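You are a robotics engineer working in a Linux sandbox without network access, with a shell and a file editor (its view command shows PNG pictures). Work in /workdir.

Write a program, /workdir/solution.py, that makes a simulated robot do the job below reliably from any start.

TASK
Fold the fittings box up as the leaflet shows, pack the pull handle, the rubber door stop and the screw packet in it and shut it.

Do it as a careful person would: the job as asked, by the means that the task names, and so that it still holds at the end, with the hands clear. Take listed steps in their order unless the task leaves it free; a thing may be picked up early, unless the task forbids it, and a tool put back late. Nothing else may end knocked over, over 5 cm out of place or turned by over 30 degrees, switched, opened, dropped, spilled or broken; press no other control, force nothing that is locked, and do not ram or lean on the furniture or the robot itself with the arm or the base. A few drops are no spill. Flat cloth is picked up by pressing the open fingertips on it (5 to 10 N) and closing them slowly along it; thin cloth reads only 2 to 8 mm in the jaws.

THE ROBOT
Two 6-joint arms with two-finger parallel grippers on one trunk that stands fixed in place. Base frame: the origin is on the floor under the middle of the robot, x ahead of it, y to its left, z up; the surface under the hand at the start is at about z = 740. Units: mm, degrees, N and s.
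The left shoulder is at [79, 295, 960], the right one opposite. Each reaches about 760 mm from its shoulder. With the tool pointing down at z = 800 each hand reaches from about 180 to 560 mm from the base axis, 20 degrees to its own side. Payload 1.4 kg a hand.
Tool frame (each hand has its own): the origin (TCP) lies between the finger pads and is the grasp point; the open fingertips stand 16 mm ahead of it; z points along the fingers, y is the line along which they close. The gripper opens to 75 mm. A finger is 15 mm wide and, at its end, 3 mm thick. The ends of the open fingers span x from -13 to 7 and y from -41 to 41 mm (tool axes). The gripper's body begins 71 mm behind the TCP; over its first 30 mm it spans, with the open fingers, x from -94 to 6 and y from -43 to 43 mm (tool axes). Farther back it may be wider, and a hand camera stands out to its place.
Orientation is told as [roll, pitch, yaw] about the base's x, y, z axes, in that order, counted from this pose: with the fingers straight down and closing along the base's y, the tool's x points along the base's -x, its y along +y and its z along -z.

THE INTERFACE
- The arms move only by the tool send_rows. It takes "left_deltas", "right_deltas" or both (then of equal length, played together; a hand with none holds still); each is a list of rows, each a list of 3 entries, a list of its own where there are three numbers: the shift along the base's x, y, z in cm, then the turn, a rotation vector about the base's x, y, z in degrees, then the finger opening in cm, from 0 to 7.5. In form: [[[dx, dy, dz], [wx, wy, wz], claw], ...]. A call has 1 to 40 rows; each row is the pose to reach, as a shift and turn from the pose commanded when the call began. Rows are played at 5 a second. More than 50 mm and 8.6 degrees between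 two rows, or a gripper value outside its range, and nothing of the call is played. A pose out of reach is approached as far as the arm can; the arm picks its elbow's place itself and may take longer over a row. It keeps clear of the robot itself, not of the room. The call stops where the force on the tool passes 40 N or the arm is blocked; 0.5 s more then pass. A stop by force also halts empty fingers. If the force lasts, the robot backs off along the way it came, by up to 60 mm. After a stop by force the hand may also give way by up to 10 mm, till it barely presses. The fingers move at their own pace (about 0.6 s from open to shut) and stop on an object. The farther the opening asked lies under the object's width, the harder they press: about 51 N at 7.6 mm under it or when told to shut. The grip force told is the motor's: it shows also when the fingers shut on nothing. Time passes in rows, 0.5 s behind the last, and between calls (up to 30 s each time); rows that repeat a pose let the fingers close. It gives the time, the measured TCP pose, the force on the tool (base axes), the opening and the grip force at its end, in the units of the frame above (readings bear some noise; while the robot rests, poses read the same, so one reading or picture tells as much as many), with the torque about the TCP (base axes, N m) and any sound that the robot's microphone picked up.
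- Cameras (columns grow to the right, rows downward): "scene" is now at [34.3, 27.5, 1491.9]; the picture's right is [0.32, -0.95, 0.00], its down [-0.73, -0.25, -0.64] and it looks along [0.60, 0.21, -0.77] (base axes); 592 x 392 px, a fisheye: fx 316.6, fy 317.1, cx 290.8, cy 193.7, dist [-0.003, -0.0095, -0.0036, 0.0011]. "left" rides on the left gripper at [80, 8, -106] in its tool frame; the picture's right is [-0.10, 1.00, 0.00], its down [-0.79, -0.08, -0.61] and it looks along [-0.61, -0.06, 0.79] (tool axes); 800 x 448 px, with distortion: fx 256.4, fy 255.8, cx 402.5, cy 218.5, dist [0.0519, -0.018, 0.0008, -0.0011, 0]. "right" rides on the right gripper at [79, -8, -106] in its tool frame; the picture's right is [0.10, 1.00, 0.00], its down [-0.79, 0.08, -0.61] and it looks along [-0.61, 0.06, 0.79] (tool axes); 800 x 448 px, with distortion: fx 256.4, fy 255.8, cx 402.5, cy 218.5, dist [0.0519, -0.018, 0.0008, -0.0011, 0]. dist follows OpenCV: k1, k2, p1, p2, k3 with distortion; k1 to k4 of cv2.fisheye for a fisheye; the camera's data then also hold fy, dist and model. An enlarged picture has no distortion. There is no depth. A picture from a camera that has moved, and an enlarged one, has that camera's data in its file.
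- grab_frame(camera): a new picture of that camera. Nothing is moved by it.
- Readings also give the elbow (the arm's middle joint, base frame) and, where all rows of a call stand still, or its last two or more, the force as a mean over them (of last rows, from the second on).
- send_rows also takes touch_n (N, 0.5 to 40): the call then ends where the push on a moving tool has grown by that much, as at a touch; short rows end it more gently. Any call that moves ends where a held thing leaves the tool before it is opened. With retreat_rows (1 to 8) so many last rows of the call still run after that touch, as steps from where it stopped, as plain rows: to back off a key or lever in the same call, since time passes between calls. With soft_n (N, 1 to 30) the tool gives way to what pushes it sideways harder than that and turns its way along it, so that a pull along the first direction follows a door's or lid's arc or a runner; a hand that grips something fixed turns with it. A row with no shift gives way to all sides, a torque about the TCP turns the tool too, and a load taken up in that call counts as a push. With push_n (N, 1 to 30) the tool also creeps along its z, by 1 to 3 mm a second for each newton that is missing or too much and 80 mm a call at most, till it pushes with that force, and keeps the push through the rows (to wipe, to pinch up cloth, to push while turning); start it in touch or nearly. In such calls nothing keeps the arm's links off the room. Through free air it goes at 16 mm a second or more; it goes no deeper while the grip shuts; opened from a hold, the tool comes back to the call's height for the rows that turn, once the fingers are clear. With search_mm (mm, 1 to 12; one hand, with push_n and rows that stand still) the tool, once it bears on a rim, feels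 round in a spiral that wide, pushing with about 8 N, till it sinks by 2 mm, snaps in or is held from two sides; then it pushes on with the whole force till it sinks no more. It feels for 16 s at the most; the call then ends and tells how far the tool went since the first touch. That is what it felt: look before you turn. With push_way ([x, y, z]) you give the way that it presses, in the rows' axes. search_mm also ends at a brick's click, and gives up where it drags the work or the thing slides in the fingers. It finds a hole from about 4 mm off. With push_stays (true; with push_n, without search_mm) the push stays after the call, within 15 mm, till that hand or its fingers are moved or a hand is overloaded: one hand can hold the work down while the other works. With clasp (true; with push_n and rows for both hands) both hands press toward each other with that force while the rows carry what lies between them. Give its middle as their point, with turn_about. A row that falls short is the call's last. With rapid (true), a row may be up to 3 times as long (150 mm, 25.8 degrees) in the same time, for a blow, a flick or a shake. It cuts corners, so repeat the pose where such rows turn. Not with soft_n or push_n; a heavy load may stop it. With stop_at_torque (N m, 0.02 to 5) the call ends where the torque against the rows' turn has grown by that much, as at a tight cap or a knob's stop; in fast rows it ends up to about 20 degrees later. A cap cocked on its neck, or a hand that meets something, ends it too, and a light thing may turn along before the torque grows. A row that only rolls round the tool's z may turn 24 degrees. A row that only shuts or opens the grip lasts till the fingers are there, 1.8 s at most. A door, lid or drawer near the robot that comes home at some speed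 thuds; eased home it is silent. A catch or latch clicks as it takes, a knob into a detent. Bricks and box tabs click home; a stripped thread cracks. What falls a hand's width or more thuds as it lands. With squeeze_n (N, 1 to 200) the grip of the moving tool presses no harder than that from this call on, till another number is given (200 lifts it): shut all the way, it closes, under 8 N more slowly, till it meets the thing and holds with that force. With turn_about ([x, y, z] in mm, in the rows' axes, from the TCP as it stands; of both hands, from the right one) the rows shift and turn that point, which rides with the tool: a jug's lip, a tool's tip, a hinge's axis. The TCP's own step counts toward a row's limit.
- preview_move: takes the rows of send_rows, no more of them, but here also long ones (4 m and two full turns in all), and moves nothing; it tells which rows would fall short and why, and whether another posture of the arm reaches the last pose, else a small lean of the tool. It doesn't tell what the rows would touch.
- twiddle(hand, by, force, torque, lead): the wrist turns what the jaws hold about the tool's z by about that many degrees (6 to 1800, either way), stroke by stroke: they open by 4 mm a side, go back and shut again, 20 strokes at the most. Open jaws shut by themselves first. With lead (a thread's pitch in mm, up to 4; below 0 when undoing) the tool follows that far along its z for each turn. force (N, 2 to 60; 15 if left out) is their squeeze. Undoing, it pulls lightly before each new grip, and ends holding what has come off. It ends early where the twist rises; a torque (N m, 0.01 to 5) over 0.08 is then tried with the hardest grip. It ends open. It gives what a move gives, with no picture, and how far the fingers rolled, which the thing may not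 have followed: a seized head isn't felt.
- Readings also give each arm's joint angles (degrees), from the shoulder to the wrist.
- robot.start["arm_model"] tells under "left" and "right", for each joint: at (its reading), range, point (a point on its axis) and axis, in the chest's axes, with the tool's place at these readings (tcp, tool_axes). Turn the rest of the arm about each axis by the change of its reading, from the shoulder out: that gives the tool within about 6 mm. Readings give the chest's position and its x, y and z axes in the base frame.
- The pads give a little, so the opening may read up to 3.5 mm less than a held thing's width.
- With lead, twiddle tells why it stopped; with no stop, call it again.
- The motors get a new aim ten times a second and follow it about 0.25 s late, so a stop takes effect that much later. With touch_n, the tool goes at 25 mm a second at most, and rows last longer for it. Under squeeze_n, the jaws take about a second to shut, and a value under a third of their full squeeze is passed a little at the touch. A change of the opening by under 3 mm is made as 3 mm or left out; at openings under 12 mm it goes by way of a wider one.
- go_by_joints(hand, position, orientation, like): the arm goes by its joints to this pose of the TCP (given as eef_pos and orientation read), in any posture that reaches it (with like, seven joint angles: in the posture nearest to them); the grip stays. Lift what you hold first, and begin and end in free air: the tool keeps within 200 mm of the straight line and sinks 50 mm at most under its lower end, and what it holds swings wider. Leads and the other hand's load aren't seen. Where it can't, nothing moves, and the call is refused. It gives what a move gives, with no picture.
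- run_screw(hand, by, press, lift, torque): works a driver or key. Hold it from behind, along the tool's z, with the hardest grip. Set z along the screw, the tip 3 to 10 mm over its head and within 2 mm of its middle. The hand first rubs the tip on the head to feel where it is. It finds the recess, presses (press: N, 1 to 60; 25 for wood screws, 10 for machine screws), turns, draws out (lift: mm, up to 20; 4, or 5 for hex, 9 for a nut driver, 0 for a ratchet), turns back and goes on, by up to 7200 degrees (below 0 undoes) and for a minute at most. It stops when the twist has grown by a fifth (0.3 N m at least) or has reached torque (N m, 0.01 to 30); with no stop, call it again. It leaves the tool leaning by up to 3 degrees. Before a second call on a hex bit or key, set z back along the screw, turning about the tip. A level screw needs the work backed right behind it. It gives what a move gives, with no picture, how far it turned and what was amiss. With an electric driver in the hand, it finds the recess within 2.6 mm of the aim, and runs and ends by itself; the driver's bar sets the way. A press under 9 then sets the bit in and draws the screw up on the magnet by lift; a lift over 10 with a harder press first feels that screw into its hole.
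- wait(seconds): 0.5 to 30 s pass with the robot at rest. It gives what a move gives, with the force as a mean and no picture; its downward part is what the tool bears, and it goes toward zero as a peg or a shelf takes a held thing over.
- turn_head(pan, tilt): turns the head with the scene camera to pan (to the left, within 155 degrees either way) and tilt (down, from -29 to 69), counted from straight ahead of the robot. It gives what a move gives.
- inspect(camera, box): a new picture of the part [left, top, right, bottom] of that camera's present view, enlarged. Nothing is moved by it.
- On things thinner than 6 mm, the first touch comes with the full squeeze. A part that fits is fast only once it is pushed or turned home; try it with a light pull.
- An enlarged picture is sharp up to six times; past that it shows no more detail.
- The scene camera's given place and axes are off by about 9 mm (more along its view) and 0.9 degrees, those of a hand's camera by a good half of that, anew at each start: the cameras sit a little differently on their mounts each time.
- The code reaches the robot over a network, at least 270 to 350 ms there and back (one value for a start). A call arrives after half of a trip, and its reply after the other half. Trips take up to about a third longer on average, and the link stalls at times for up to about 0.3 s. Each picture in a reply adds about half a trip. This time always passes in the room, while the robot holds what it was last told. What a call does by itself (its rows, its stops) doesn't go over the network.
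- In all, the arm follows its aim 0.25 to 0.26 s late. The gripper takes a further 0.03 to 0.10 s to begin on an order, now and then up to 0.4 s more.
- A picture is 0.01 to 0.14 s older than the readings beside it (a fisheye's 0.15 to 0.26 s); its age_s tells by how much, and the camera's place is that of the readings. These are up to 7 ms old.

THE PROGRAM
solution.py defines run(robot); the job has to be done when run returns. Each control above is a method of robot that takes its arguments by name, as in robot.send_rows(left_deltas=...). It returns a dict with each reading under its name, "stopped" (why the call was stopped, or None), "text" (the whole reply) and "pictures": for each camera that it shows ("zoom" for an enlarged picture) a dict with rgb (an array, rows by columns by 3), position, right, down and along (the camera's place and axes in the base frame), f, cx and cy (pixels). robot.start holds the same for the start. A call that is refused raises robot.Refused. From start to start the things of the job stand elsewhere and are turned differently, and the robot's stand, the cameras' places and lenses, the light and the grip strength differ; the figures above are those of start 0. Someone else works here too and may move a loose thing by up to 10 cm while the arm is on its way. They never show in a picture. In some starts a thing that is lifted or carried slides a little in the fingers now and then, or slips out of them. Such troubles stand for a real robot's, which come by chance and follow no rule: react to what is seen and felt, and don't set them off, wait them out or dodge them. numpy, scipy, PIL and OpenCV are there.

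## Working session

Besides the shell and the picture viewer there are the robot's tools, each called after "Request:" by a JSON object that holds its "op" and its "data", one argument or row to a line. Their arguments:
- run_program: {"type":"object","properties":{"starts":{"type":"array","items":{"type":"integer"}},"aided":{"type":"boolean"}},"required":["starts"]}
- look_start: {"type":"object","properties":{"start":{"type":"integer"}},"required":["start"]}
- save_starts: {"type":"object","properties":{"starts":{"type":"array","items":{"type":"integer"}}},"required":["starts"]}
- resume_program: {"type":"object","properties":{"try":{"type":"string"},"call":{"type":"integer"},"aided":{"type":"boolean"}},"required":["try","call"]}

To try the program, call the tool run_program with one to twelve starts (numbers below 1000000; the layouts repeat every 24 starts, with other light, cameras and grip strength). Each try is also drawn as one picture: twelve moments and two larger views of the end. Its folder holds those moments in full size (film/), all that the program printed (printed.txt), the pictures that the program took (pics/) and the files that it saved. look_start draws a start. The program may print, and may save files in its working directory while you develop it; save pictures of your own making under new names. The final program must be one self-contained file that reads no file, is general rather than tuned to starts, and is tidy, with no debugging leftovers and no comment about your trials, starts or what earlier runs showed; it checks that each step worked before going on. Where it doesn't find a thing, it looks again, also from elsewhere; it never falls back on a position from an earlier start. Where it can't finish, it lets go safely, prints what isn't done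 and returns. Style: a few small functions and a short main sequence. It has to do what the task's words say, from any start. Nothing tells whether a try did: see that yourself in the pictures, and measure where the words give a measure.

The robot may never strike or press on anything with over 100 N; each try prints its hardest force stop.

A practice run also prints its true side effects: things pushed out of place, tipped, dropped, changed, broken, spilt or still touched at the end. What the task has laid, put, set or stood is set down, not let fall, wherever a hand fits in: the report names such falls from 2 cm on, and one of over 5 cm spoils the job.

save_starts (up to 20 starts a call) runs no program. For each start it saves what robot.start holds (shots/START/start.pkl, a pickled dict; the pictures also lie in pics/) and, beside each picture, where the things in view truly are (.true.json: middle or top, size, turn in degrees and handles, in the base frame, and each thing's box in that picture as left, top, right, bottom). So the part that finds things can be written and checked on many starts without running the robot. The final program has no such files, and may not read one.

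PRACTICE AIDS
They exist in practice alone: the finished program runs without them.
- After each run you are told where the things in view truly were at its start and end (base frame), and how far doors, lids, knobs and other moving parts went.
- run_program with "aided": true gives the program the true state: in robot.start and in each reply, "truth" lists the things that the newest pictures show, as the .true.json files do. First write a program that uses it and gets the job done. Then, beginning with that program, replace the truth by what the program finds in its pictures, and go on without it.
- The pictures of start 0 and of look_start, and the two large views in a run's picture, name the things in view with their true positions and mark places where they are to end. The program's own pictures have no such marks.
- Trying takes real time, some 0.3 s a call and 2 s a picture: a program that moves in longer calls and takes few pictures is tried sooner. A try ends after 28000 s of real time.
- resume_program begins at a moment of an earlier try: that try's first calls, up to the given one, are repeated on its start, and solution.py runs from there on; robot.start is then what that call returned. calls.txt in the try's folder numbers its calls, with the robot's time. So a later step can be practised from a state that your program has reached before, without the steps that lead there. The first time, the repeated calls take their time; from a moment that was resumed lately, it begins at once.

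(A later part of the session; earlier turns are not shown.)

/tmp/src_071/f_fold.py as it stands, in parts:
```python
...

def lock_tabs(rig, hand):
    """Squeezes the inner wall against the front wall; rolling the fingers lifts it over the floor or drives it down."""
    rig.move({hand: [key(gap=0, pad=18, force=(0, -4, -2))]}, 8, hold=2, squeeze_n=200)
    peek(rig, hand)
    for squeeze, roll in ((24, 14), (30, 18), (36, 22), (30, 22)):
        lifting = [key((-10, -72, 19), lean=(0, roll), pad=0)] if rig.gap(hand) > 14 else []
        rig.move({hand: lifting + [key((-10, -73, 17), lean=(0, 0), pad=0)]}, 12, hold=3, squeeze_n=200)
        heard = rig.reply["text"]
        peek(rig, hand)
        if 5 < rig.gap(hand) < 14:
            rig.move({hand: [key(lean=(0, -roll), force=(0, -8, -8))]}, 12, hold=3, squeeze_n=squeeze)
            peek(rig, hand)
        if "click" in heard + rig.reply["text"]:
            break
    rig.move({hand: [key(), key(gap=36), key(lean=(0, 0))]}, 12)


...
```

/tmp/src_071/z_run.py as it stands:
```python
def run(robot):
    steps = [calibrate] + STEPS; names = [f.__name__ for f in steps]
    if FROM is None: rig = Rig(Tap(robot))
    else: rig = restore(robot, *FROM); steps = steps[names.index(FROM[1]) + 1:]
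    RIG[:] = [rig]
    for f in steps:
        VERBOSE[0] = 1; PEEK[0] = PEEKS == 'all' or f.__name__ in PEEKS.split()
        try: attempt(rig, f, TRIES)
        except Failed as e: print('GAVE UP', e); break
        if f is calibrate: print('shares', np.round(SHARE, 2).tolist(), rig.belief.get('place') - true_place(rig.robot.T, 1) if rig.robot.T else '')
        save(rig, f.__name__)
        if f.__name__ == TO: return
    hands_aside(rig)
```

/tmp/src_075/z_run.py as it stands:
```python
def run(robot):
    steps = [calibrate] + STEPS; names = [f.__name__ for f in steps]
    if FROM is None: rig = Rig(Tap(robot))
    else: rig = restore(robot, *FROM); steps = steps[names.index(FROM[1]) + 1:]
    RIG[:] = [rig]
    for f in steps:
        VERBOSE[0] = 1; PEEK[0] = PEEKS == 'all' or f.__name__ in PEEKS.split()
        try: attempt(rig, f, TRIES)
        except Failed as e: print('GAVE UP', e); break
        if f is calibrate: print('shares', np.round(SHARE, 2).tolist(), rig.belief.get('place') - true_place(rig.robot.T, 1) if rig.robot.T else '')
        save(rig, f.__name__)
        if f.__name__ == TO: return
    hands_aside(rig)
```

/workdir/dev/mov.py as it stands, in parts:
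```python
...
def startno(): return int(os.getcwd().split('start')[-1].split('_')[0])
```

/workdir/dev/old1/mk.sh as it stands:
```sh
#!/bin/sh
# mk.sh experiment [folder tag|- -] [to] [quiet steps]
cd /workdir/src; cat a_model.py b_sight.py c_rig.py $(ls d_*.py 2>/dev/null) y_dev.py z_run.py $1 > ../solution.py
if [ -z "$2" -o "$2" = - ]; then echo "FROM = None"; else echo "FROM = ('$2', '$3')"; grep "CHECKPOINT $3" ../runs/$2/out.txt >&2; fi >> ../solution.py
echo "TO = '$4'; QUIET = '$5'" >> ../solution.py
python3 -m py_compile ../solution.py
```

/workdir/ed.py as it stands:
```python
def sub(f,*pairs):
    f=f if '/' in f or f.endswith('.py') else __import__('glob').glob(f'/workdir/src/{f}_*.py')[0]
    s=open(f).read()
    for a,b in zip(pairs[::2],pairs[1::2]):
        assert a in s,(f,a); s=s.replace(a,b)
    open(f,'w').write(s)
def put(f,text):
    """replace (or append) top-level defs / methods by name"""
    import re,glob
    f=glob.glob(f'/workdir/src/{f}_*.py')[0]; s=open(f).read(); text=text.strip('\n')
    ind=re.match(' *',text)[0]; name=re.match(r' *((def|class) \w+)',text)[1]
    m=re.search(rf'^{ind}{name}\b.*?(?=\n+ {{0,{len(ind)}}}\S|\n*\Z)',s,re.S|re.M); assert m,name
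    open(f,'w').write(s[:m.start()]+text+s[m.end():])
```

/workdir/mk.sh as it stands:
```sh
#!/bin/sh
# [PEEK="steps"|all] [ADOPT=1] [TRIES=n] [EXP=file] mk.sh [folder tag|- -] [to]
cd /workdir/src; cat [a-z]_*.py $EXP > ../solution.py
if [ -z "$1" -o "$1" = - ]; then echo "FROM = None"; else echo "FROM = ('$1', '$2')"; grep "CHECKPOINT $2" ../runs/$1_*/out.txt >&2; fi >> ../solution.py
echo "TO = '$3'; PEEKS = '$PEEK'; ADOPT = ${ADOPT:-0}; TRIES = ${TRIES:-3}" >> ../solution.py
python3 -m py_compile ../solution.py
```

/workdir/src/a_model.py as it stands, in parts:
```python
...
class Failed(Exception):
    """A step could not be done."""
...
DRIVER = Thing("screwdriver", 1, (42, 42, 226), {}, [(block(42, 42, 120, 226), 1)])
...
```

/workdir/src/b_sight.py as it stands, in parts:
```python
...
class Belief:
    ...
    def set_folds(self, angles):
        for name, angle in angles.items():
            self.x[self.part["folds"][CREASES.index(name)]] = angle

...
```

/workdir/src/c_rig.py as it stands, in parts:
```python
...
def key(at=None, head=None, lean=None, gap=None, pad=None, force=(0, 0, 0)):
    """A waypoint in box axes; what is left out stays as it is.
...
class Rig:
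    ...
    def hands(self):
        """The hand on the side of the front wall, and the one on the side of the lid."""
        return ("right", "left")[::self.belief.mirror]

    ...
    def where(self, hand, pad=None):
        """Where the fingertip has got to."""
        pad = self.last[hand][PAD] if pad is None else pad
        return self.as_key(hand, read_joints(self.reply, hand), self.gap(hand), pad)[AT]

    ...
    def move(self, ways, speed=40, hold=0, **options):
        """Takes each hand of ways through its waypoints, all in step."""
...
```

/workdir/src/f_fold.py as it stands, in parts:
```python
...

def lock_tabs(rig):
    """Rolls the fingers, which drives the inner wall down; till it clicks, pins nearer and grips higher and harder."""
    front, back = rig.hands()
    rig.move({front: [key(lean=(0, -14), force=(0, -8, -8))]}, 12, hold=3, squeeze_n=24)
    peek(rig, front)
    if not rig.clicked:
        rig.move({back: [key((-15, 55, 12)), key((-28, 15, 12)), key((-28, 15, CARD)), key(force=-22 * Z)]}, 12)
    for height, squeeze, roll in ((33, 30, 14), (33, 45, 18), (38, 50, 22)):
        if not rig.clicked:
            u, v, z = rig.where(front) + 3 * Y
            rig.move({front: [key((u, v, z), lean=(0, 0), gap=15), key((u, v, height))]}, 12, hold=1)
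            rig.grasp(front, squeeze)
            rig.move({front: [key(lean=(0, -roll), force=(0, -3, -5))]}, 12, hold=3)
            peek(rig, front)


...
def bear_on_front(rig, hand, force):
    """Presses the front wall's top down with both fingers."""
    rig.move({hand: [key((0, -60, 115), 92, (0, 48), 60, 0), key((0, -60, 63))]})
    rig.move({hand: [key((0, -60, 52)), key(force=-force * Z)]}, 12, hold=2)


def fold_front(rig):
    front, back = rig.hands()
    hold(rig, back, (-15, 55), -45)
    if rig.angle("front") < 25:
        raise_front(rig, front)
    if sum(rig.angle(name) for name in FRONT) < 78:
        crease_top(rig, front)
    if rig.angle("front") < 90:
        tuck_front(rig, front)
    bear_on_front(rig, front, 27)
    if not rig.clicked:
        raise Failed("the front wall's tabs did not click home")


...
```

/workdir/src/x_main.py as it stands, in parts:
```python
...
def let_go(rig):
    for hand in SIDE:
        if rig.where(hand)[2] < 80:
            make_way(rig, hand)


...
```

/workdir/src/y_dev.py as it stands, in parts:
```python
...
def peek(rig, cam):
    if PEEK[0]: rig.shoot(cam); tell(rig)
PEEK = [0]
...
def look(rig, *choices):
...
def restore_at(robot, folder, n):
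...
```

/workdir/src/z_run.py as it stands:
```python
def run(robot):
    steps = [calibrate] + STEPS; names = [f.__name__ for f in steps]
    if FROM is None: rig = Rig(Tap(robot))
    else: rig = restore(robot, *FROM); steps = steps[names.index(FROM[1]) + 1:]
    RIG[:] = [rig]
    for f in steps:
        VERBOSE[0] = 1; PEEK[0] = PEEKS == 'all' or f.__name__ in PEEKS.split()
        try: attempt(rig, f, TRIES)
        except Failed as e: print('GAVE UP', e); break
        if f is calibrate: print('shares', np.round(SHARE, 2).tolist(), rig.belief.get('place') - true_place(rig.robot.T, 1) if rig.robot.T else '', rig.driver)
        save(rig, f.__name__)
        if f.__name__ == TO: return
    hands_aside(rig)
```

```bash
cd /workdir && python3 - <<'E'
from ed import *
put('f','''def lock_tabs(rig, hand):
    """Rolls the fingers, which drives the tabs into their slots, and lets go while still bearing down."""
    u, v, _ = rig.where(hand)
    rig.move({hand: [key((u, v + 2, 21), lean=(0, -14), force=(0, -3, -8))]}, 12, hold=3, squeeze_n=24)
    peek(rig, hand)
    rig.move({hand: [key(gap=22, force=-8 * Z)]}, 12, hold=2)
    peek(rig, hand)
''')
sub('f','''            lock_tabs(rig)
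        rig.move({hand: [key(), key(gap=36), key(lean=(0, 0))]}, 12)''','''            lock_tabs(rig, hand)
        rig.move({hand: [key(), key(gap=36, lean=(0, 0))]}, 12)''',
'''    bear_on_front(rig, front, 27)
    if not rig.clicked:
        raise Failed("the front wall's tabs did not click home")''','''    for force in (27, 34):
        bear_on_front(rig, front, force)
        peek(rig, front)
        if rig.clicked:
            return
    raise Failed("the front wall's tabs did not click home")''')
E
cat > /tmp/exp.py <<'E'
def run(robot):
    rig = restore_at(robot, '115', {302: 153, 303: 213, 314: 185}[startno()]); front, back = rig.hands(); PEEK[0] = 1
    rig.belief.set_folds(dict(front=48, top=28, inner=12)); rig.clicked = False
    G = globals(); G['roll_over'] = G['close_wall'] = lambda *a: True
    G['hold'] = lambda *a: None
    fold_front(rig); let_go(rig); look(rig)
E
EXP=/tmp/exp.py ./mk.sh; sed -n '/^def lock_tabs/,/^def lift_lid/p' src/f_fold.py
```

```text
def lock_tabs(rig, hand):
    """Rolls the fingers, which drives the tabs into their slots, and lets go while still bearing down."""
    u, v, _ = rig.where(hand)
    rig.move({hand: [key((u, v + 2, 21), lean=(0, -14), force=(0, -3, -8))]}, 12, hold=3, squeeze_n=24)
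    peek(rig, hand)
    rig.move({hand: [key(gap=22, force=-8 * Z)]}, 12, hold=2)
    peek(rig, hand)


def tuck_front(rig, hand):
    if roll_over(rig, hand):
        if close_wall(rig, hand):
            lock_tabs(rig, hand)
        rig.move({hand: [key(), key(gap=36, lean=(0, 0))]}, 12)
    make_way(rig, hand)
    look(rig, [LOCKED] + [{**{name: rig.angle(name) for name in LOCKED}, **folds} for folds in UNLOCKED])
    if rig.angle("front") < 90:
        raise Failed("the front wall's tabs are not in their slots")


def bear_on_front(rig, hand, force):
    """Presses the front wall's top down with both fingers."""
    rig.move({hand: [key((0, -60, 115), 92, (0, 48), 60, 0), key((0, -60, 63))]})
    rig.move({hand: [key((0, -60, 52)), key(force=-force * Z)]}, 12, hold=2)


def fold_front(rig):
    front, back = rig.hands()
    hold(rig, back, (-15, 55), -45)
    if rig.angle("front") < 25:
        raise_front(rig, front)
    if sum(rig.angle(name) for name in FRONT) < 78:
        crease_top(rig, front)
    if rig.angle("front") < 90:
        tuck_front(rig, front)
    for force in (27, 34):
        bear_on_front(rig, front, force)
        peek(rig, front)
        if rig.clicked:
            return
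    raise Failed("the front wall's tabs did not click home")


def lift_lid(rig, hand):
```

Request:
{"op": "resume_program", "data": {
  "try": "115_start302",
  "call": 153,
  "aided": true
}}

```text
start 302: the program ran to its end; ended at 449 s after 13 calls; force stops 0; side effects: none; picture: runs/120_start302/film.png
truly, at the start (base frame, mm): fittings box middle [417.0, -16.0, 741.0], turned -23.0 degrees; pull handle middle [546.0, 355.0, 750.0], turned -17.0 degrees; fittings box inside top [418.0, -15.0, 743.0], turned -23.0 degrees; rubber door stop middle [388.0, 324.0, 750.0], turned 51.0 degrees; screw packet middle [551.0, -348.0, 750.0], turned 57.0 degrees; fittings box left front ear middle [262.0, -63.0, 741.0], turned to -0.0 degrees (shut 90.0, open 0.0); fittings box front wall middle [378.0, -110.0, 741.0], turned to -0.0 degrees (shut 90.0, open 0.0); fittings box wall top middle [368.0, -136.0, 741.0], turned to 0.0 degrees (shut 90.0, open 0.0); fittings box inner wall middle [357.0, -161.0, 741.0], turned to 0.0 degrees (shut 90.0, open 0.0); fittings box left side middle [301.0, 32.0, 741.0], turned to 0.0 degrees (shut 90.0, open 0.0); electric cross screwdriver middle [484.0, 470.0, 899.0], turned -90.0 degrees; hanger screw middle [370.0, 503.0, 762.0], turned 0.0 degrees; hanger screw middle [370.0, 478.0, 762.0], turned 0.0 degrees; hanger screw middle [370.0, 528.0, 762.0], turned 0.0 degrees; hanger screw middle [370.0, 453.0, 762.0], turned 0.0 degrees; way bar (green end pushed in: it drives in; red: o middle [479.0, 470.0, 848.0], slid to 5.0 (shut -5.0, open 5.0)
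truly, at the end (base frame, mm): fittings box middle [385.0, -110.0, 742.0], turned -3.0 degrees; pull handle middle [546.0, 355.0, 750.0], turned -17.0 degrees; fittings box inside top [385.0, -109.0, 743.0], turned -3.0 degrees; rubber door stop middle [388.0, 324.0, 750.0], turned 51.0 degrees; screw packet middle [551.0, -348.0, 750.0], turned 57.0 degrees; fittings box lid flap middle [402.0, 178.0, 742.0], turned to 0.0 degrees (shut 90.0, open 0.0); fittings box wall top middle [381.0, -184.0, 791.0], turned to 88.3 degrees (shut 90.0, open 0.0); fittings box front wall middle [381.0, -187.0, 766.0], turned to 89.4 degrees (shut 90.0, open 0.0); fittings box inner wall middle [381.0, -180.0, 767.0], turned to 90.9 degrees (shut 90.0, open 0.0); fittings box right front ear middle [453.0, -188.0, 766.0], turned to 89.6 degrees (shut 90.0, open 0.0); fittings box left front ear middle [308.0, -179.0, 766.0], turned to 89.6 degrees (shut 90.0, open 0.0); fittings box lid middle [397.0, 87.0, 741.0], turned to 0.0 degrees (shut 90.0, open 0.0); fittings box right lid wing middle [512.0, 83.0, 742.0], turned to 0.0 degrees (shut 90.0, open 0.0); fittings box left lid wing middle [281.0, 97.0, 742.0], turned to 0.0 degrees (shut 90.0, open 0.0); fittings box right side middle [487.0, -116.0, 766.0], turned to 89.1 degrees (shut 90.0, open 0.0); fittings box left side middle [283.0, -104.0, 766.0], turned to 89.1 degrees (shut 90.0, open 0.0)
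truly, parts that move: fittings box left front ear turns from 90 (shut) to 0 (open) degrees: -0 at the start, -0 to 90.2 on the way, 89.6 at the end; fittings box front wall turns from 90 (shut) to 0 (open) degrees: -0 at the start, -0 to 90.5 on the way, 89.4 at the end; fittings box wall top turns from 90 (shut) to 0 (open) degrees: 0 at the start, 0 to 88.3 on the way, 88.3 at the end; fittings box inner wall turns from 90 (shut) to 0 (open) degrees: 0 at the start, 0 to 108.9 on the way, 90.9 at the end; fittings box left side turns from 90 (shut) to 0 (open) degrees: 0 at the start, 0 to 89.1 on the way, 89.1 at the end; way bar (green end pushed in: it drives in; red: o slides from -5 (shut) to 5 (open) mm: 5 at the start, 5 to 5 on the way, 5 at the end; fittings box back wall turns from 90 (shut) to 0 (open) degrees: 1 at the start, -0 to 1.6 on the way, -0 at the end; fittings box left back ear turns from 90 (shut) to 0 (open) degrees: 88.2 at the start, 88.2 to 88.2 on the way, 88.2 at the end
```

```bash
cd /workdir; d=$(ls -d runs/* | tail -1); grep -v DRIVER $d/out.txt | cut -c1-200
```

```text
154 r at=-12 -82 21 o=180 0 -14 d=0 -6 -3 f=0 -3 -8 F=2 4 -7 g=14
   T 155 front=90 top=76 inner=105 fs=89 ffe=90 fbe=89 ns=89 nfe=90 nbe=88 x=386 y=-110 yaw=-3 tilt=2 
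156 r at=-12 -82 21 o=180 0 -14 d=2 -3 -6 f=0 0 -8 F=-3 1 0 g=22
   T 157 tilt=0 
158 r at=-12 -82 21 o=180 0 0 d=0 -1 0 f=0 0 0 F=-4 -2 1 g=36
159 r at=0 -205 115 o=180 0 0 d=1 1 3 f=0 0 0 F=-2 -2 2 g=36
   T 160  | saw front=90 top=80(75) inner=100(104) ns=90 fs=90 nfe=90 ffe=90 fit 1.00 err [11.3 -3.4 -0.8]
161 r at=0 -60 63 o=92 0 48 d=-1 0 0 f=0 0 0 F=0 1 -2 g=60
NOTE 162 ['heard: click, click']
162 r at=0 -60 52 o=92 0 48 d=-7 0 -3 f=0 0 -27 F=-2 -1 -29 g=60
   T 163 top=88 inner=92 
164 l at=0 335 115 o=181 0 0 d=2 0 4 f=0 0 0 F=1 0 2 g=0
165 r at=0 -205 115 o=92 0 0 d=0 0 2 f=0 0 0 F=0 2 2 g=60
   T 166  | saw  fit 1.00 err [12.  -3.  -0.8]
```

```bash
cd /workdir && PEEK="" TRIES=4 ./mk.sh && cp src/*.py dev/src_g/ && cat > rep.sh <<'E'
#!/bin/sh
cd /workdir; for d in runs/$1_*; do echo "== ${d#runs/} $(grep -hE '^(FAILED|GAVE|LOOKFAIL|CLOSE)' $d/out.txt | tr '\n' ';' | cut -c1-500) $(grep CHECKPOINT $d/out.txt | tail -1 | cut -c11-) $(tail -2 $d/printed.txt) $(grep -h '^NOTE' $d/out.txt | cut -c5-130 | tr '\n' ';') $(grep -h '^PICK' $d/out.txt | cut -d' ' -f3,6 | tr '\n' ';') drv$(grep -c DRIVER $d/out.txt)"; done
E
chmod +x rep.sh
```

```text
(no output)
```

Request:
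{"op": "run_program", "data": {
  "starts": [304,305,306,307,308,309,310,311,313,315,316,317],
  "aided": true
}}

```text
start 304: the program ran to its end; ended at 1074 s after 374 calls; force stops 0; side effects: none; picture: runs/121_start304/film.png
truly, at the start (base frame, mm): fittings box middle [404.0, 161.0, 741.0], turned 176.0 degrees; pull handle middle [454.0, 377.0, 750.0], turned 19.0 degrees; fittings box inside top [404.0, 159.0, 743.0], turned 176.0 degrees; rubber door stop middle [410.0, 481.0, 750.0], turned 89.0 degrees; screw packet middle [599.0, -309.0, 750.0], turned -8.0 degrees; fittings box right lid wing middle [275.0, -31.0, 741.0], turned to 0.0 degrees (shut 90.0, open 0.0); fittings box right back ear middle [272.0, 69.0, 741.0], turned to 0.0 degrees (shut 90.0, open 0.0); fittings box lid middle [391.0, -36.0, 741.0], turned to 0.0 degrees (shut 90.0, open 0.0); fittings box right front ear middle [285.0, 271.0, 741.0], turned to -0.0 degrees (shut 90.0, open 0.0); fittings box back wall middle [397.0, 60.0, 741.0], turned to -0.0 degrees (shut 90.0, open 0.0); fittings box lid flap middle [385.0, -127.0, 741.0], turned to 0.0 degrees (shut 90.0, open 0.0); fittings box right side middle [278.0, 169.0, 741.0], turned to 0.0 degrees (shut 90.0, open 0.0); fittings box front wall middle [411.0, 262.0, 741.0], turned to -0.0 degrees (shut 90.0, open 0.0); fittings box wall top middle [413.0, 290.0, 741.0], turned to -0.0 degrees (shut 90.0, open 0.0); fittings box inner wall middle [415.0, 317.0, 741.0], turned to -0.0 degrees (shut 90.0, open 0.0); fittings box left lid wing middle [506.0, -47.0, 741.0], turned to 0.0 degrees (shut 90.0, open 0.0)
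truly, at the end (base frame, mm): fittings box middle [405.0, 88.0, 741.0], turned 179.0 degrees; pull handle middle [398.0, 57.0, 753.0], turned -1.0 degrees; fittings box inside top [405.0, 86.0, 743.0], turned 179.0 degrees; rubber door stop middle [345.0, 111.0, 753.0], turned 44.0 degrees; screw packet middle [428.0, 105.0, 753.0], turned -1.0 degrees; electric cross screwdriver middle [484.0, 570.0, 899.0], turned -90.0 degrees; hanger screw middle [370.0, 553.0, 762.0], turned 0.0 degrees; hanger screw middle [370.0, 578.0, 762.0], turned 0.0 degrees; hanger screw middle [370.0, 603.0, 762.0], turned 0.0 degrees; way bar (green end pushed in: it drives in; red: o middle [479.0, 570.0, 848.0], slid to 5.0 (shut -5.0, open 5.0); screw block middle [370.0, 590.0, 750.0], turned -90.0 degrees; hanger screw middle [370.0, 628.0, 762.0], turned 0.0 degrees; electric cross screwdriver shaft middle [485.0, 570.0, 795.0], turned to -0.0 degrees (shut 0.0, open 360.0); tool block middle [485.0, 570.0, 775.0], turned -90.0 degrees; fittings box wall top middle [407.0, 161.0, 791.0], turned to 87.5 degrees (shut 90.0, open 0.0); fittings box front wall middle [407.0, 165.0, 766.0], turned to 89.4 degrees (shut 90.0, open 0.0)
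truly, parts that move: fittings box right lid wing turns from 90 (shut) to 0 (open) degrees: 0 at the start, 0 to 168.8 on the way, 88.6 at the end; fittings box right back ear turns from 90 (shut) to 0 (open) degrees: 0 at the start, -9.8 to 164.7 on the way, 89.6 at the end; fittings box lid turns from 90 (shut) to 0 (open) degrees: 0 at the start, -0.3 to 95.1 on the way, 95.1 at the end; fittings box right front ear turns from 90 (shut) to 0 (open) degrees: -0 at the start, -9.9 to 138.6 on the way, 89.6 at the end; fittings box back wall turns from 90 (shut) to 0 (open) degrees: -0 at the start, -0 to 90.5 on the way, 87.6 at the end; fittings box lid flap turns from 90 (shut) to 0 (open) degrees: 0 at the start, 0 to 103.1 on the way, 84.6 at the end; fittings box right side turns from 90 (shut) to 0 (open) degrees: 0 at the start, 0 to 139.3 on the way, 89.7 at the end; fittings box front wall turns from 90 (shut) to 0 (open) degrees: -0 at the start, -0.1 to 91.7 on the way, 89.4 at the end

start 305: the program ran to its end; ended at 951 s after 328 calls; force stops 0; side effects: none; picture: runs/121_start305/film.png
truly, at the start (base frame, mm): fittings box middle [441.0, -1.0, 741.0], turned 2.0 degrees; pull handle middle [502.0, 387.0, 750.0], turned -7.0 degrees; fittings box inside top [441.0, 1.0, 743.0], turned 2.0 degrees; rubber door stop middle [602.0, 300.0, 750.0], turned -16.0 degrees; screw packet middle [683.0, -268.0, 750.0], turned 134.0 degrees; fittings box left lid wing middle [317.0, 194.0, 741.0], turned to 0.0 degrees (shut 90.0, open 0.0); fittings box lid middle [433.0, 196.0, 741.0], turned to 0.0 degrees (shut 90.0, open 0.0); fittings box left back ear middle [311.0, 94.0, 741.0], turned to 0.0 degrees (shut 90.0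, open 0.0); fittings box lid flap middle [429.0, 288.0, 741.0], turned to 0.0 degrees (shut 90.0, open 0.0); fittings box back wall middle [437.0, 100.0, 741.0], turned to -0.0 degrees (shut 90.0, open 0.0); fittings box right lid wing middle [548.0, 204.0, 741.0], turned to 0.0 degrees (shut 90.0, open 0.0); fittings box left side middle [315.0, -6.0, 741.0], turned to 0.0 degrees (shut 90.0, open 0.0); fittings box right back ear middle [563.0, 105.0, 741.0], turned to 0.0 degrees (shut 90.0, open 0.0); fittings box right side middle [567.0, 4.0, 741.0], turned to 0.0 degrees (shut 90.0, open 0.0); fittings box left front ear middle [320.0, -109.0, 741.0], turned to -0.0 degrees (shut 90.0, open 0.0); fittings box front wall middle [445.0, -102.0, 741.0], turned to -0.0 degrees (shut 90.0, open 0.0)
truly, at the end (base frame, mm): fittings box middle [391.0, -99.0, 741.0], turned -3.0 degrees; rubber door stop middle [328.0, -100.0, 753.0], turned -34.0 degrees; screw block middle [470.0, 590.0, 750.0], turned -90.0 degrees; electric cross screwdriver middle [584.0, 570.0, 899.0], turned -90.0 degrees; fittings box wall top middle [387.0, -172.0, 791.0], turned to 86.6 degrees (shut 90.0, open 0.0); fittings box front wall middle [387.0, -176.0, 766.0], turned to 89.4 degrees (shut 90.0, open 0.0); fittings box inner wall middle [387.0, -169.0, 767.0], turned to 92.6 degrees (shut 90.0, open 0.0); fittings box lid flap middle [387.0, -164.0, 764.0], turned to 85.3 degrees (shut 90.0, open 0.0); tool block middle [585.0, 570.0, 775.0], turned -90.0 degrees
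truly, parts that move: fittings box left lid wing turns from 90 (shut) to 0 (open) degrees: 0 at the start, 0 to 172 on the way, 89.1 at the end; fittings box lid turns from 90 (shut) to 0 (open) degrees: 0 at the start, -0.3 to 94.5 on the way, 94.5 at the end; fittings box left back ear turns from 90 (shut) to 0 (open) degrees: 0 at the start, -4.2 to 162.6 on the way, 89.5 at the end; fittings box lid flap turns from 90 (shut) to 0 (open) degrees: 0 at the start, 0 to 110.9 on the way, 85.3 at the end; fittings box back wall turns from 90 (shut) to 0 (open) degrees: -0 at the start, -0.1 to 90.5 on the way, 88.1 at the end; fittings box right lid wing turns from 90 (shut) to 0 (open) degrees: 0 at the start, 0 to 172 on the way, 93 at the end; fittings box left side turns from 90 (shut) to 0 (open) degrees: 0 at the start, 0 to 137 on the way, 89.6 at the end; fittings box right back ear turns from 90 (shut) to 0 (open) degrees: 0 at the start, -2.5 to 162.8 on the way, 89.5 at the end

start 306: the program ran to its end; ended at 1067 s after 370 calls; force stops 0; side effects: none; picture: runs/121_start306/film.png
truly, at the start (base frame, mm): fittings box middle [418.0, 125.0, 741.0], turned 176.0 degrees; pull handle middle [531.0, 391.0, 750.0], turned -100.0 degrees; fittings box inside top [417.0, 123.0, 743.0], turned 176.0 degrees; rubber door stop middle [724.0, 457.0, 750.0], turned -167.0 degrees; screw packet middle [626.0, -102.0, 750.0], turned 10.0 degrees; fittings box right back ear middle [285.0, 33.0, 741.0], turned to 0.0 degrees (shut 90.0, open 0.0); fittings box right lid wing middle [288.0, -67.0, 741.0], turned to 0.0 degrees (shut 90.0, open 0.0); fittings box back wall middle [410.0, 24.0, 741.0], turned to -0.0 degrees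 (shut 90.0, open 0.0); fittings box lid middle [404.0, -72.0, 741.0], turned to 0.0 degrees (shut 90.0, open 0.0); fittings box right side middle [292.0, 133.0, 741.0], turned to 0.0 degrees (shut 90.0, open 0.0); fittings box lid flap middle [397.0, -163.0, 741.0], turned to 0.0 degrees (shut 90.0, open 0.0); hanger screw middle [420.0, 553.0, 762.0], turned 0.0 degrees; hanger screw middle [420.0, 578.0, 762.0], turned 0.0 degrees; fittings box right front ear middle [299.0, 236.0, 741.0], turned to -0.0 degrees (shut 90.0, open 0.0); hanger screw middle [420.0, 603.0, 762.0], turned 0.0 degrees; fittings box left lid wing middle [519.0, -83.0, 741.0], turned to 0.0 degrees (shut 90.0, open 0.0)
truly, at the end (base frame, mm): fittings box middle [409.0, 92.0, 741.0], turned 179.0 degrees; rubber door stop middle [345.0, 112.0, 753.0], turned 162.0 degrees; screw packet middle [429.0, 107.0, 753.0], turned -1.0 degrees; hanger screw middle [420.0, 553.0, 762.0], turned 0.0 degrees; hanger screw middle [420.0, 578.0, 762.0], turned 0.0 degrees; hanger screw middle [420.0, 603.0, 762.0], turned 0.0 degrees; electric cross screwdriver middle [534.0, 570.0, 899.0], turned -90.0 degrees; screw block middle [420.0, 590.0, 750.0], turned -90.0 degrees; hanger screw middle [420.0, 628.0, 762.0], turned 0.0 degrees; way bar (green end pushed in: it drives in; red: o middle [529.0, 570.0, 848.0], slid to 5.0 (shut -5.0, open 5.0); electric cross screwdriver shaft middle [535.0, 570.0, 795.0], turned to -0.0 degrees (shut 0.0, open 360.0); tool block middle [535.0, 570.0, 775.0], turned -90.0 degrees; fittings box wall top middle [410.0, 165.0, 791.0], turned to 87.5 degrees (shut 90.0, open 0.0); fittings box front wall middle [410.0, 169.0, 766.0], turned to 89.4 degrees (shut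 90.0, open 0.0); fittings box inner wall middle [410.0, 162.0, 767.0], turned to 91.7 degrees (shut 90.0, open 0.0); fittings box lid flap middle [410.0, 157.0, 765.0], turned to 84.9 degrees (shut 90.0, open 0.0)
truly, parts that move: fittings box right back ear turns from 90 (shut) to 0 (open) degrees: 0 at the start, -7.6 to 163.6 on the way, 89.5 at the end; fittings box right lid wing turns from 90 (shut) to 0 (open) degrees: 0 at the start, 0 to 171 on the way, 89.4 at the end; fittings box back wall turns from 90 (shut) to 0 (open) degrees: -0 at the start, -0 to 90.5 on the way, 87.6 at the end; fittings box lid turns from 90 (shut) to 0 (open) degrees: 0 at the start, -0.1 to 94.7 on the way, 94.7 at the end; fittings box right side turns from 90 (shut) to 0 (open) degrees: 0 at the start, 0 to 138.3 on the way, 89.6 at the end; fittings box lid flap turns from 90 (shut) to 0 (open) degrees: 0 at the start, 0 to 107.9 on the way, 84.9 at the end; fittings box right front ear turns from 90 (shut) to 0 (open) degrees: -0 at the start, -7.6 to 140.5 on the way, 89.6 at the end; fittings box left lid wing turns from 90 (shut) to 0 (open) degrees: 0 at the start, 0 to 169.3 on the way, 88.7 at the end

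start 307: the program ran to its end; ended at 1114 s after 381 calls; force stops 0; side effects: none; picture: runs/121_start307/film.png
truly, at the start (base frame, mm): fittings box middle [281.0, -123.0, 741.0], turned -18.0 degrees; pull handle middle [494.0, 272.0, 750.0], turned 106.0 degrees; fittings box inside top [282.0, -121.0, 743.0], turned -18.0 degrees; rubber door stop middle [229.0, 383.0, 750.0], turned -173.0 degrees; screw packet middle [450.0, -324.0, 750.0], turned 160.0 degrees; fittings box back wall middle [312.0, -26.0, 741.0], turned to -0.0 degrees (shut 90.0, open 0.0); fittings box right side middle [401.0, -162.0, 741.0], turned to 0.0 degrees (shut 90.0, open 0.0); fittings box front wall middle [250.0, -219.0, 741.0], turned to -0.0 degrees (shut 90.0, open 0.0); fittings box right back ear middle [432.0, -66.0, 741.0], turned to 0.0 degrees (shut 90.0, open 0.0); fittings box left side middle [161.0, -84.0, 741.0], turned to 0.0 degrees (shut 90.0, open 0.0); fittings box wall top middle [242.0, -246.0, 741.0], turned to -0.0 degrees (shut 90.0, open 0.0); fittings box right front ear middle [370.0, -259.0, 741.0], turned to -0.0 degrees (shut 90.0, open 0.0); fittings box left back ear middle [192.0, 12.0, 741.0], turned to 0.0 degrees (shut 90.0, open 0.0); fittings box left lid wing middle [232.0, 103.0, 741.0], turned to 0.0 degrees (shut 90.0, open 0.0); fittings box lid middle [342.0, 65.0, 741.0], turned to 0.0 degrees (shut 90.0, open 0.0); fittings box inner wall middle [233.0, -272.0, 741.0], turned to -0.0 degrees (shut 90.0, open 0.0)
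truly, at the end (base frame, mm): fittings box middle [393.0, -101.0, 741.0], turned -4.0 degrees; rubber door stop middle [333.0, -107.0, 753.0], turned -115.0 degrees; electric cross screwdriver middle [434.0, 520.0, 899.0], turned -90.0 degrees; hanger screw middle [320.0, 503.0, 762.0], turned 0.0 degrees; screw block middle [320.0, 540.0, 750.0], turned -90.0 degrees; tool block middle [435.0, 520.0, 775.0], turned -90.0 degrees; hub cap middle [250.0, 710.0, 745.0], turned 0.0 degrees; fittings box wall top middle [388.0, -174.0, 791.0], turned to 88.7 degrees (shut 90.0, open 0.0); fittings box front wall middle [388.0, -177.0, 766.0], turned to 89.4 degrees (shut 90.0, open 0.0); fittings box inner wall middle [388.0, -170.0, 767.0], turned to 90.5 degrees (shut 90.0, open 0.0); fittings box lid flap middle [389.0, -166.0, 764.0], turned to 85.1 degrees (shut 90.0, open 0.0)
truly, parts that move: fittings box back wall turns from 90 (shut) to 0 (open) degrees: -0 at the start, -0 to 90.6 on the way, 88 at the end; fittings box right side turns from 90 (shut) to 0 (open) degrees: 0 at the start, 0 to 142.4 on the way, 89.6 at the end; fittings box front wall turns from 90 (shut) to 0 (open) degrees: -0 at the start, -0.1 to 90.5 on the way, 89.4 at the end; fittings box right back ear turns from 90 (shut) to 0 (open) degrees: 0 at the start, -16.8 to 164 on the way, 89.5 at the end; fittings box left side turns from 90 (shut) to 0 (open) degrees: 0 at the start, 0 to 137.5 on the way, 89.7 at the end; fittings box wall top turns from 90 (shut) to 0 (open) degrees: -0 at the start, -0 to 97.4 on the way, 88.7 at the end; fittings box right front ear turns from 90 (shut) to 0 (open) degrees: -0 at the start, -16.8 to 138.9 on the way, 89.6 at the end; fittings box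 left back ear turns from 90 (shut) to 0 (open) degrees: 0 at the start, -5.2 to 163.4 on the way, 90.1 at the end

start 308: the program ran to its end; ended at 1077 s after 367 calls; force stops 0; side effects: none; picture: runs/121_start308/film.png
truly, at the start (base frame, mm): fittings box middle [395.0, 34.0, 741.0], turned -7.0 degrees; pull handle middle [637.0, 175.0, 750.0], turned 119.0 degrees; fittings box inside top [395.0, 35.0, 743.0], turned -7.0 degrees; screw packet middle [636.0, -31.0, 750.0], turned 104.0 degrees; fittings box left front ear middle [256.0, -52.0, 741.0], turned to -0.0 degrees (shut 90.0, open 0.0); fittings box left side middle [269.0, 50.0, 741.0], turned to 0.0 degrees (shut 90.0, open 0.0); fittings box front wall middle [381.0, -67.0, 741.0], turned to -0.0 degrees (shut 90.0, open 0.0); fittings box wall top middle [378.0, -94.0, 741.0], turned to -0.0 degrees (shut 90.0, open 0.0); fittings box inner wall middle [374.0, -122.0, 741.0], turned to -0.0 degrees (shut 90.0, open 0.0); fittings box left back ear middle [283.0, 150.0, 741.0], turned to 0.0 degrees (shut 90.0, open 0.0); fittings box left lid wing middle [306.0, 247.0, 741.0], turned to 0.0 degrees (shut 90.0, open 0.0); fittings box back wall middle [408.0, 134.0, 741.0], turned to -0.0 degrees (shut 90.0, open 0.0); fittings box lid middle [420.0, 229.0, 741.0], turned to 0.0 degrees (shut 90.0, open 0.0); fittings box right front ear middle [506.0, -84.0, 741.0], turned to -0.0 degrees (shut 90.0, open 0.0); fittings box right side middle [520.0, 17.0, 741.0], turned to 0.0 degrees (shut 90.0, open 0.0); fittings box lid flap middle [432.0, 320.0, 741.0], turned to 0.0 degrees (shut 90.0, open 0.0)
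truly, at the end (base frame, mm): fittings box middle [394.0, -86.0, 741.0], turned 0.0 degrees; rubber door stop middle [332.0, -90.0, 753.0], turned 69.0 degrees; electric cross screwdriver middle [534.0, 620.0, 899.0], turned -90.0 degrees; screw block middle [420.0, 640.0, 750.0], turned -90.0 degrees; fittings box wall top middle [393.0, -160.0, 791.0], turned to 87.8 degrees (shut 90.0, open 0.0); tool block middle [535.0, 620.0, 775.0], turned -90.0 degrees; fittings box front wall middle [393.0, -163.0, 766.0], turned to 89.4 degrees (shut 90.0, open 0.0); fittings box inner wall middle [394.0, -156.0, 767.0], turned to 91.4 degrees (shut 90.0, open 0.0); fittings box lid flap middle [394.0, -152.0, 764.0], turned to 84.7 degrees (shut 90.0, open 0.0)
truly, parts that move: fittings box left front ear turns from 90 (shut) to 0 (open) degrees: -0 at the start, -6.5 to 140.3 on the way, 89.6 at the end; fittings box left side turns from 90 (shut) to 0 (open) degrees: 0 at the start, 0 to 137.9 on the way, 89.7 at the end; fittings box front wall turns from 90 (shut) to 0 (open) degrees: -0 at the start, -0.1 to 90.5 on the way, 89.4 at the end; fittings box wall top turns from 90 (shut) to 0 (open) degrees: -0 at the start, -0.1 to 87.9 on the way, 87.8 at the end; fittings box inner wall turns from 90 (shut) to 0 (open) degrees: -0 at the start, -0 to 109.1 on the way, 91.4 at the end; fittings box left back ear turns from 90 (shut) to 0 (open) degrees: 0 at the start, -6.4 to 162.5 on the way, 89.6 at the end; fittings box left lid wing turns from 90 (shut) to 0 (open) degrees: 0 at the start, 0 to 171.6 on the way, 90.5 at the end; fittings box back wall turns from 90 (shut) to 0 (open) degrees: -0 at the start, -0 to 90.5 on the way, 87.6 at the end

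start 309: the program ran to its end; ended at 985 s after 349 calls; force stops 0; side effects: none; picture: runs/121_start309/film.png
truly, at the start (base frame, mm): fittings box middle [351.0, 10.0, 741.0], turned -163.0 degrees; pull handle middle [398.0, 366.0, 750.0], turned -40.0 degrees; fittings box inside top [351.0, 9.0, 743.0], turned -163.0 degrees; rubber door stop middle [573.0, 356.0, 750.0], turned 89.0 degrees; screw packet middle [567.0, -317.0, 750.0], turned -9.0 degrees; electric cross screwdriver middle [434.0, 520.0, 899.0], turned -90.0 degrees; way bar (green end pushed in: it drives in; red: o middle [429.0, 520.0, 848.0], slid to 5.0 (shut -5.0, open 5.0); hanger screw middle [320.0, 578.0, 762.0], turned 0.0 degrees; hanger screw middle [320.0, 553.0, 762.0], turned 0.0 degrees; hanger screw middle [320.0, 528.0, 762.0], turned 0.0 degrees; hanger screw middle [320.0, 503.0, 762.0], turned 0.0 degrees; screw block middle [320.0, 540.0, 750.0], turned -90.0 degrees; fittings box back wall middle [380.0, -87.0, 741.0], turned to -0.0 degrees (shut 90.0, open 0.0); hub cap middle [250.0, 655.0, 745.0], turned 0.0 degrees; fittings box right back ear middle [259.0, -122.0, 741.0], turned to 0.0 degrees (shut 90.0, open 0.0); electric cross screwdriver shaft middle [435.0, 520.0, 795.0], turned to -0.0 degrees (shut 0.0, open 360.0)
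truly, at the end (base frame, mm): fittings box middle [393.0, 107.0, 741.0], turned -177.0 degrees; rubber door stop middle [331.0, 121.0, 753.0], turned 90.0 degrees; electric cross screwdriver middle [434.0, 520.0, 899.0], turned -90.0 degrees; screw block middle [320.0, 540.0, 750.0], turned -90.0 degrees; tool block middle [435.0, 520.0, 775.0], turned -90.0 degrees; hub cap middle [250.0, 710.0, 745.0], turned 0.0 degrees; fittings box wall top middle [389.0, 181.0, 791.0], turned to 88.3 degrees (shut 90.0, open 0.0); fittings box front wall middle [389.0, 184.0, 766.0], turned to 89.4 degrees (shut 90.0, open 0.0); fittings box inner wall middle [389.0, 177.0, 767.0], turned to 90.9 degrees (shut 90.0, open 0.0); fittings box lid flap middle [389.0, 173.0, 764.0], turned to 87.7 degrees (shut 90.0, open 0.0); fittings box right side middle [292.0, 102.0, 766.0], turned to 89.5 degrees (shut 90.0, open 0.0); fittings box right lid wing middle [296.0, 99.0, 768.0], turned to 88.9 degrees (shut 90.0, open 0.0)
truly, parts that move: way bar (green end pushed in: it drives in; red: o slides from -5 (shut) to 5 (open) mm: 5 at the start, 5 to 5 on the way, 5 at the end; fittings box back wall turns from 90 (shut) to 0 (open) degrees: -0 at the start, -0 to 90.5 on the way, 90.4 at the end; fittings box right back ear turns from 90 (shut) to 0 (open) degrees: 0 at the start, -3.4 to 163 on the way, 89.9 at the end; electric cross screwdriver shaft turns from 0 (shut) to 360 (open) degrees: -0 at the start, -0 to -0 on the way, -0 at the end; fittings box right lid wing turns from 90 (shut) to 0 (open) degrees: 0 at the start, 0 to 170.1 on the way, 88.9 at the end; fittings box inner wall turns from 90 (shut) to 0 (open) degrees: -0 at the start, -0 to 109 on the way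, 90.9 at the end; fittings box wall top turns from 90 (shut) to 0 (open) degrees: -0 at the start, -0 to 97.6 on the way, 88.3 at the end; fittings box lid flap turns from 90 (shut) to 0 (open) degrees: 0 at the start, 0 to 114.9 on the way, 87.7 at the end

start 310: the program ran to its end; ended at 1158 s after 403 calls; force stops 0; side effects: none; picture: runs/121_start310/film.png
truly, at the start (base frame, mm): fittings box middle [349.0, -89.0, 741.0], turned 0.0 degrees; pull handle middle [471.0, 269.0, 750.0], turned -55.0 degrees; fittings box inside top [349.0, -87.0, 743.0], turned 0.0 degrees; rubber door stop middle [320.0, 283.0, 750.0], turned 121.0 degrees; screw packet middle [300.0, -382.0, 750.0], turned 68.0 degrees; fittings box front wall middle [350.0, -190.0, 741.0], turned to -0.0 degrees (shut 90.0, open 0.0); fittings box lid middle [348.0, 108.0, 741.0], turned to 0.0 degrees (shut 90.0, open 0.0); fittings box wall top middle [350.0, -218.0, 741.0], turned to -0.0 degrees (shut 90.0, open 0.0); fittings box inner wall middle [350.0, -246.0, 741.0], turned to -0.0 degrees (shut 90.0, open 0.0); fittings box left lid wing middle [232.0, 111.0, 741.0], turned to 0.0 degrees (shut 90.0, open 0.0); fittings box lid flap middle [347.0, 200.0, 741.0], turned to 0.0 degrees (shut 90.0, open 0.0); fittings box back wall middle [349.0, 12.0, 741.0], turned to -0.0 degrees (shut 90.0, open 0.0); fittings box right front ear middle [476.0, -191.0, 741.0], turned to -0.0 degrees (shut 90.0, open 0.0); fittings box left front ear middle [224.0, -192.0, 741.0], turned to -0.0 degrees (shut 90.0, open 0.0); fittings box left back ear middle [223.0, 11.0, 741.0], turned to 0.0 degrees (shut 90.0, open 0.0); fittings box right lid wing middle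 [464.0, 112.0, 741.0], turned to 0.0 degrees (shut 90.0, open 0.0)
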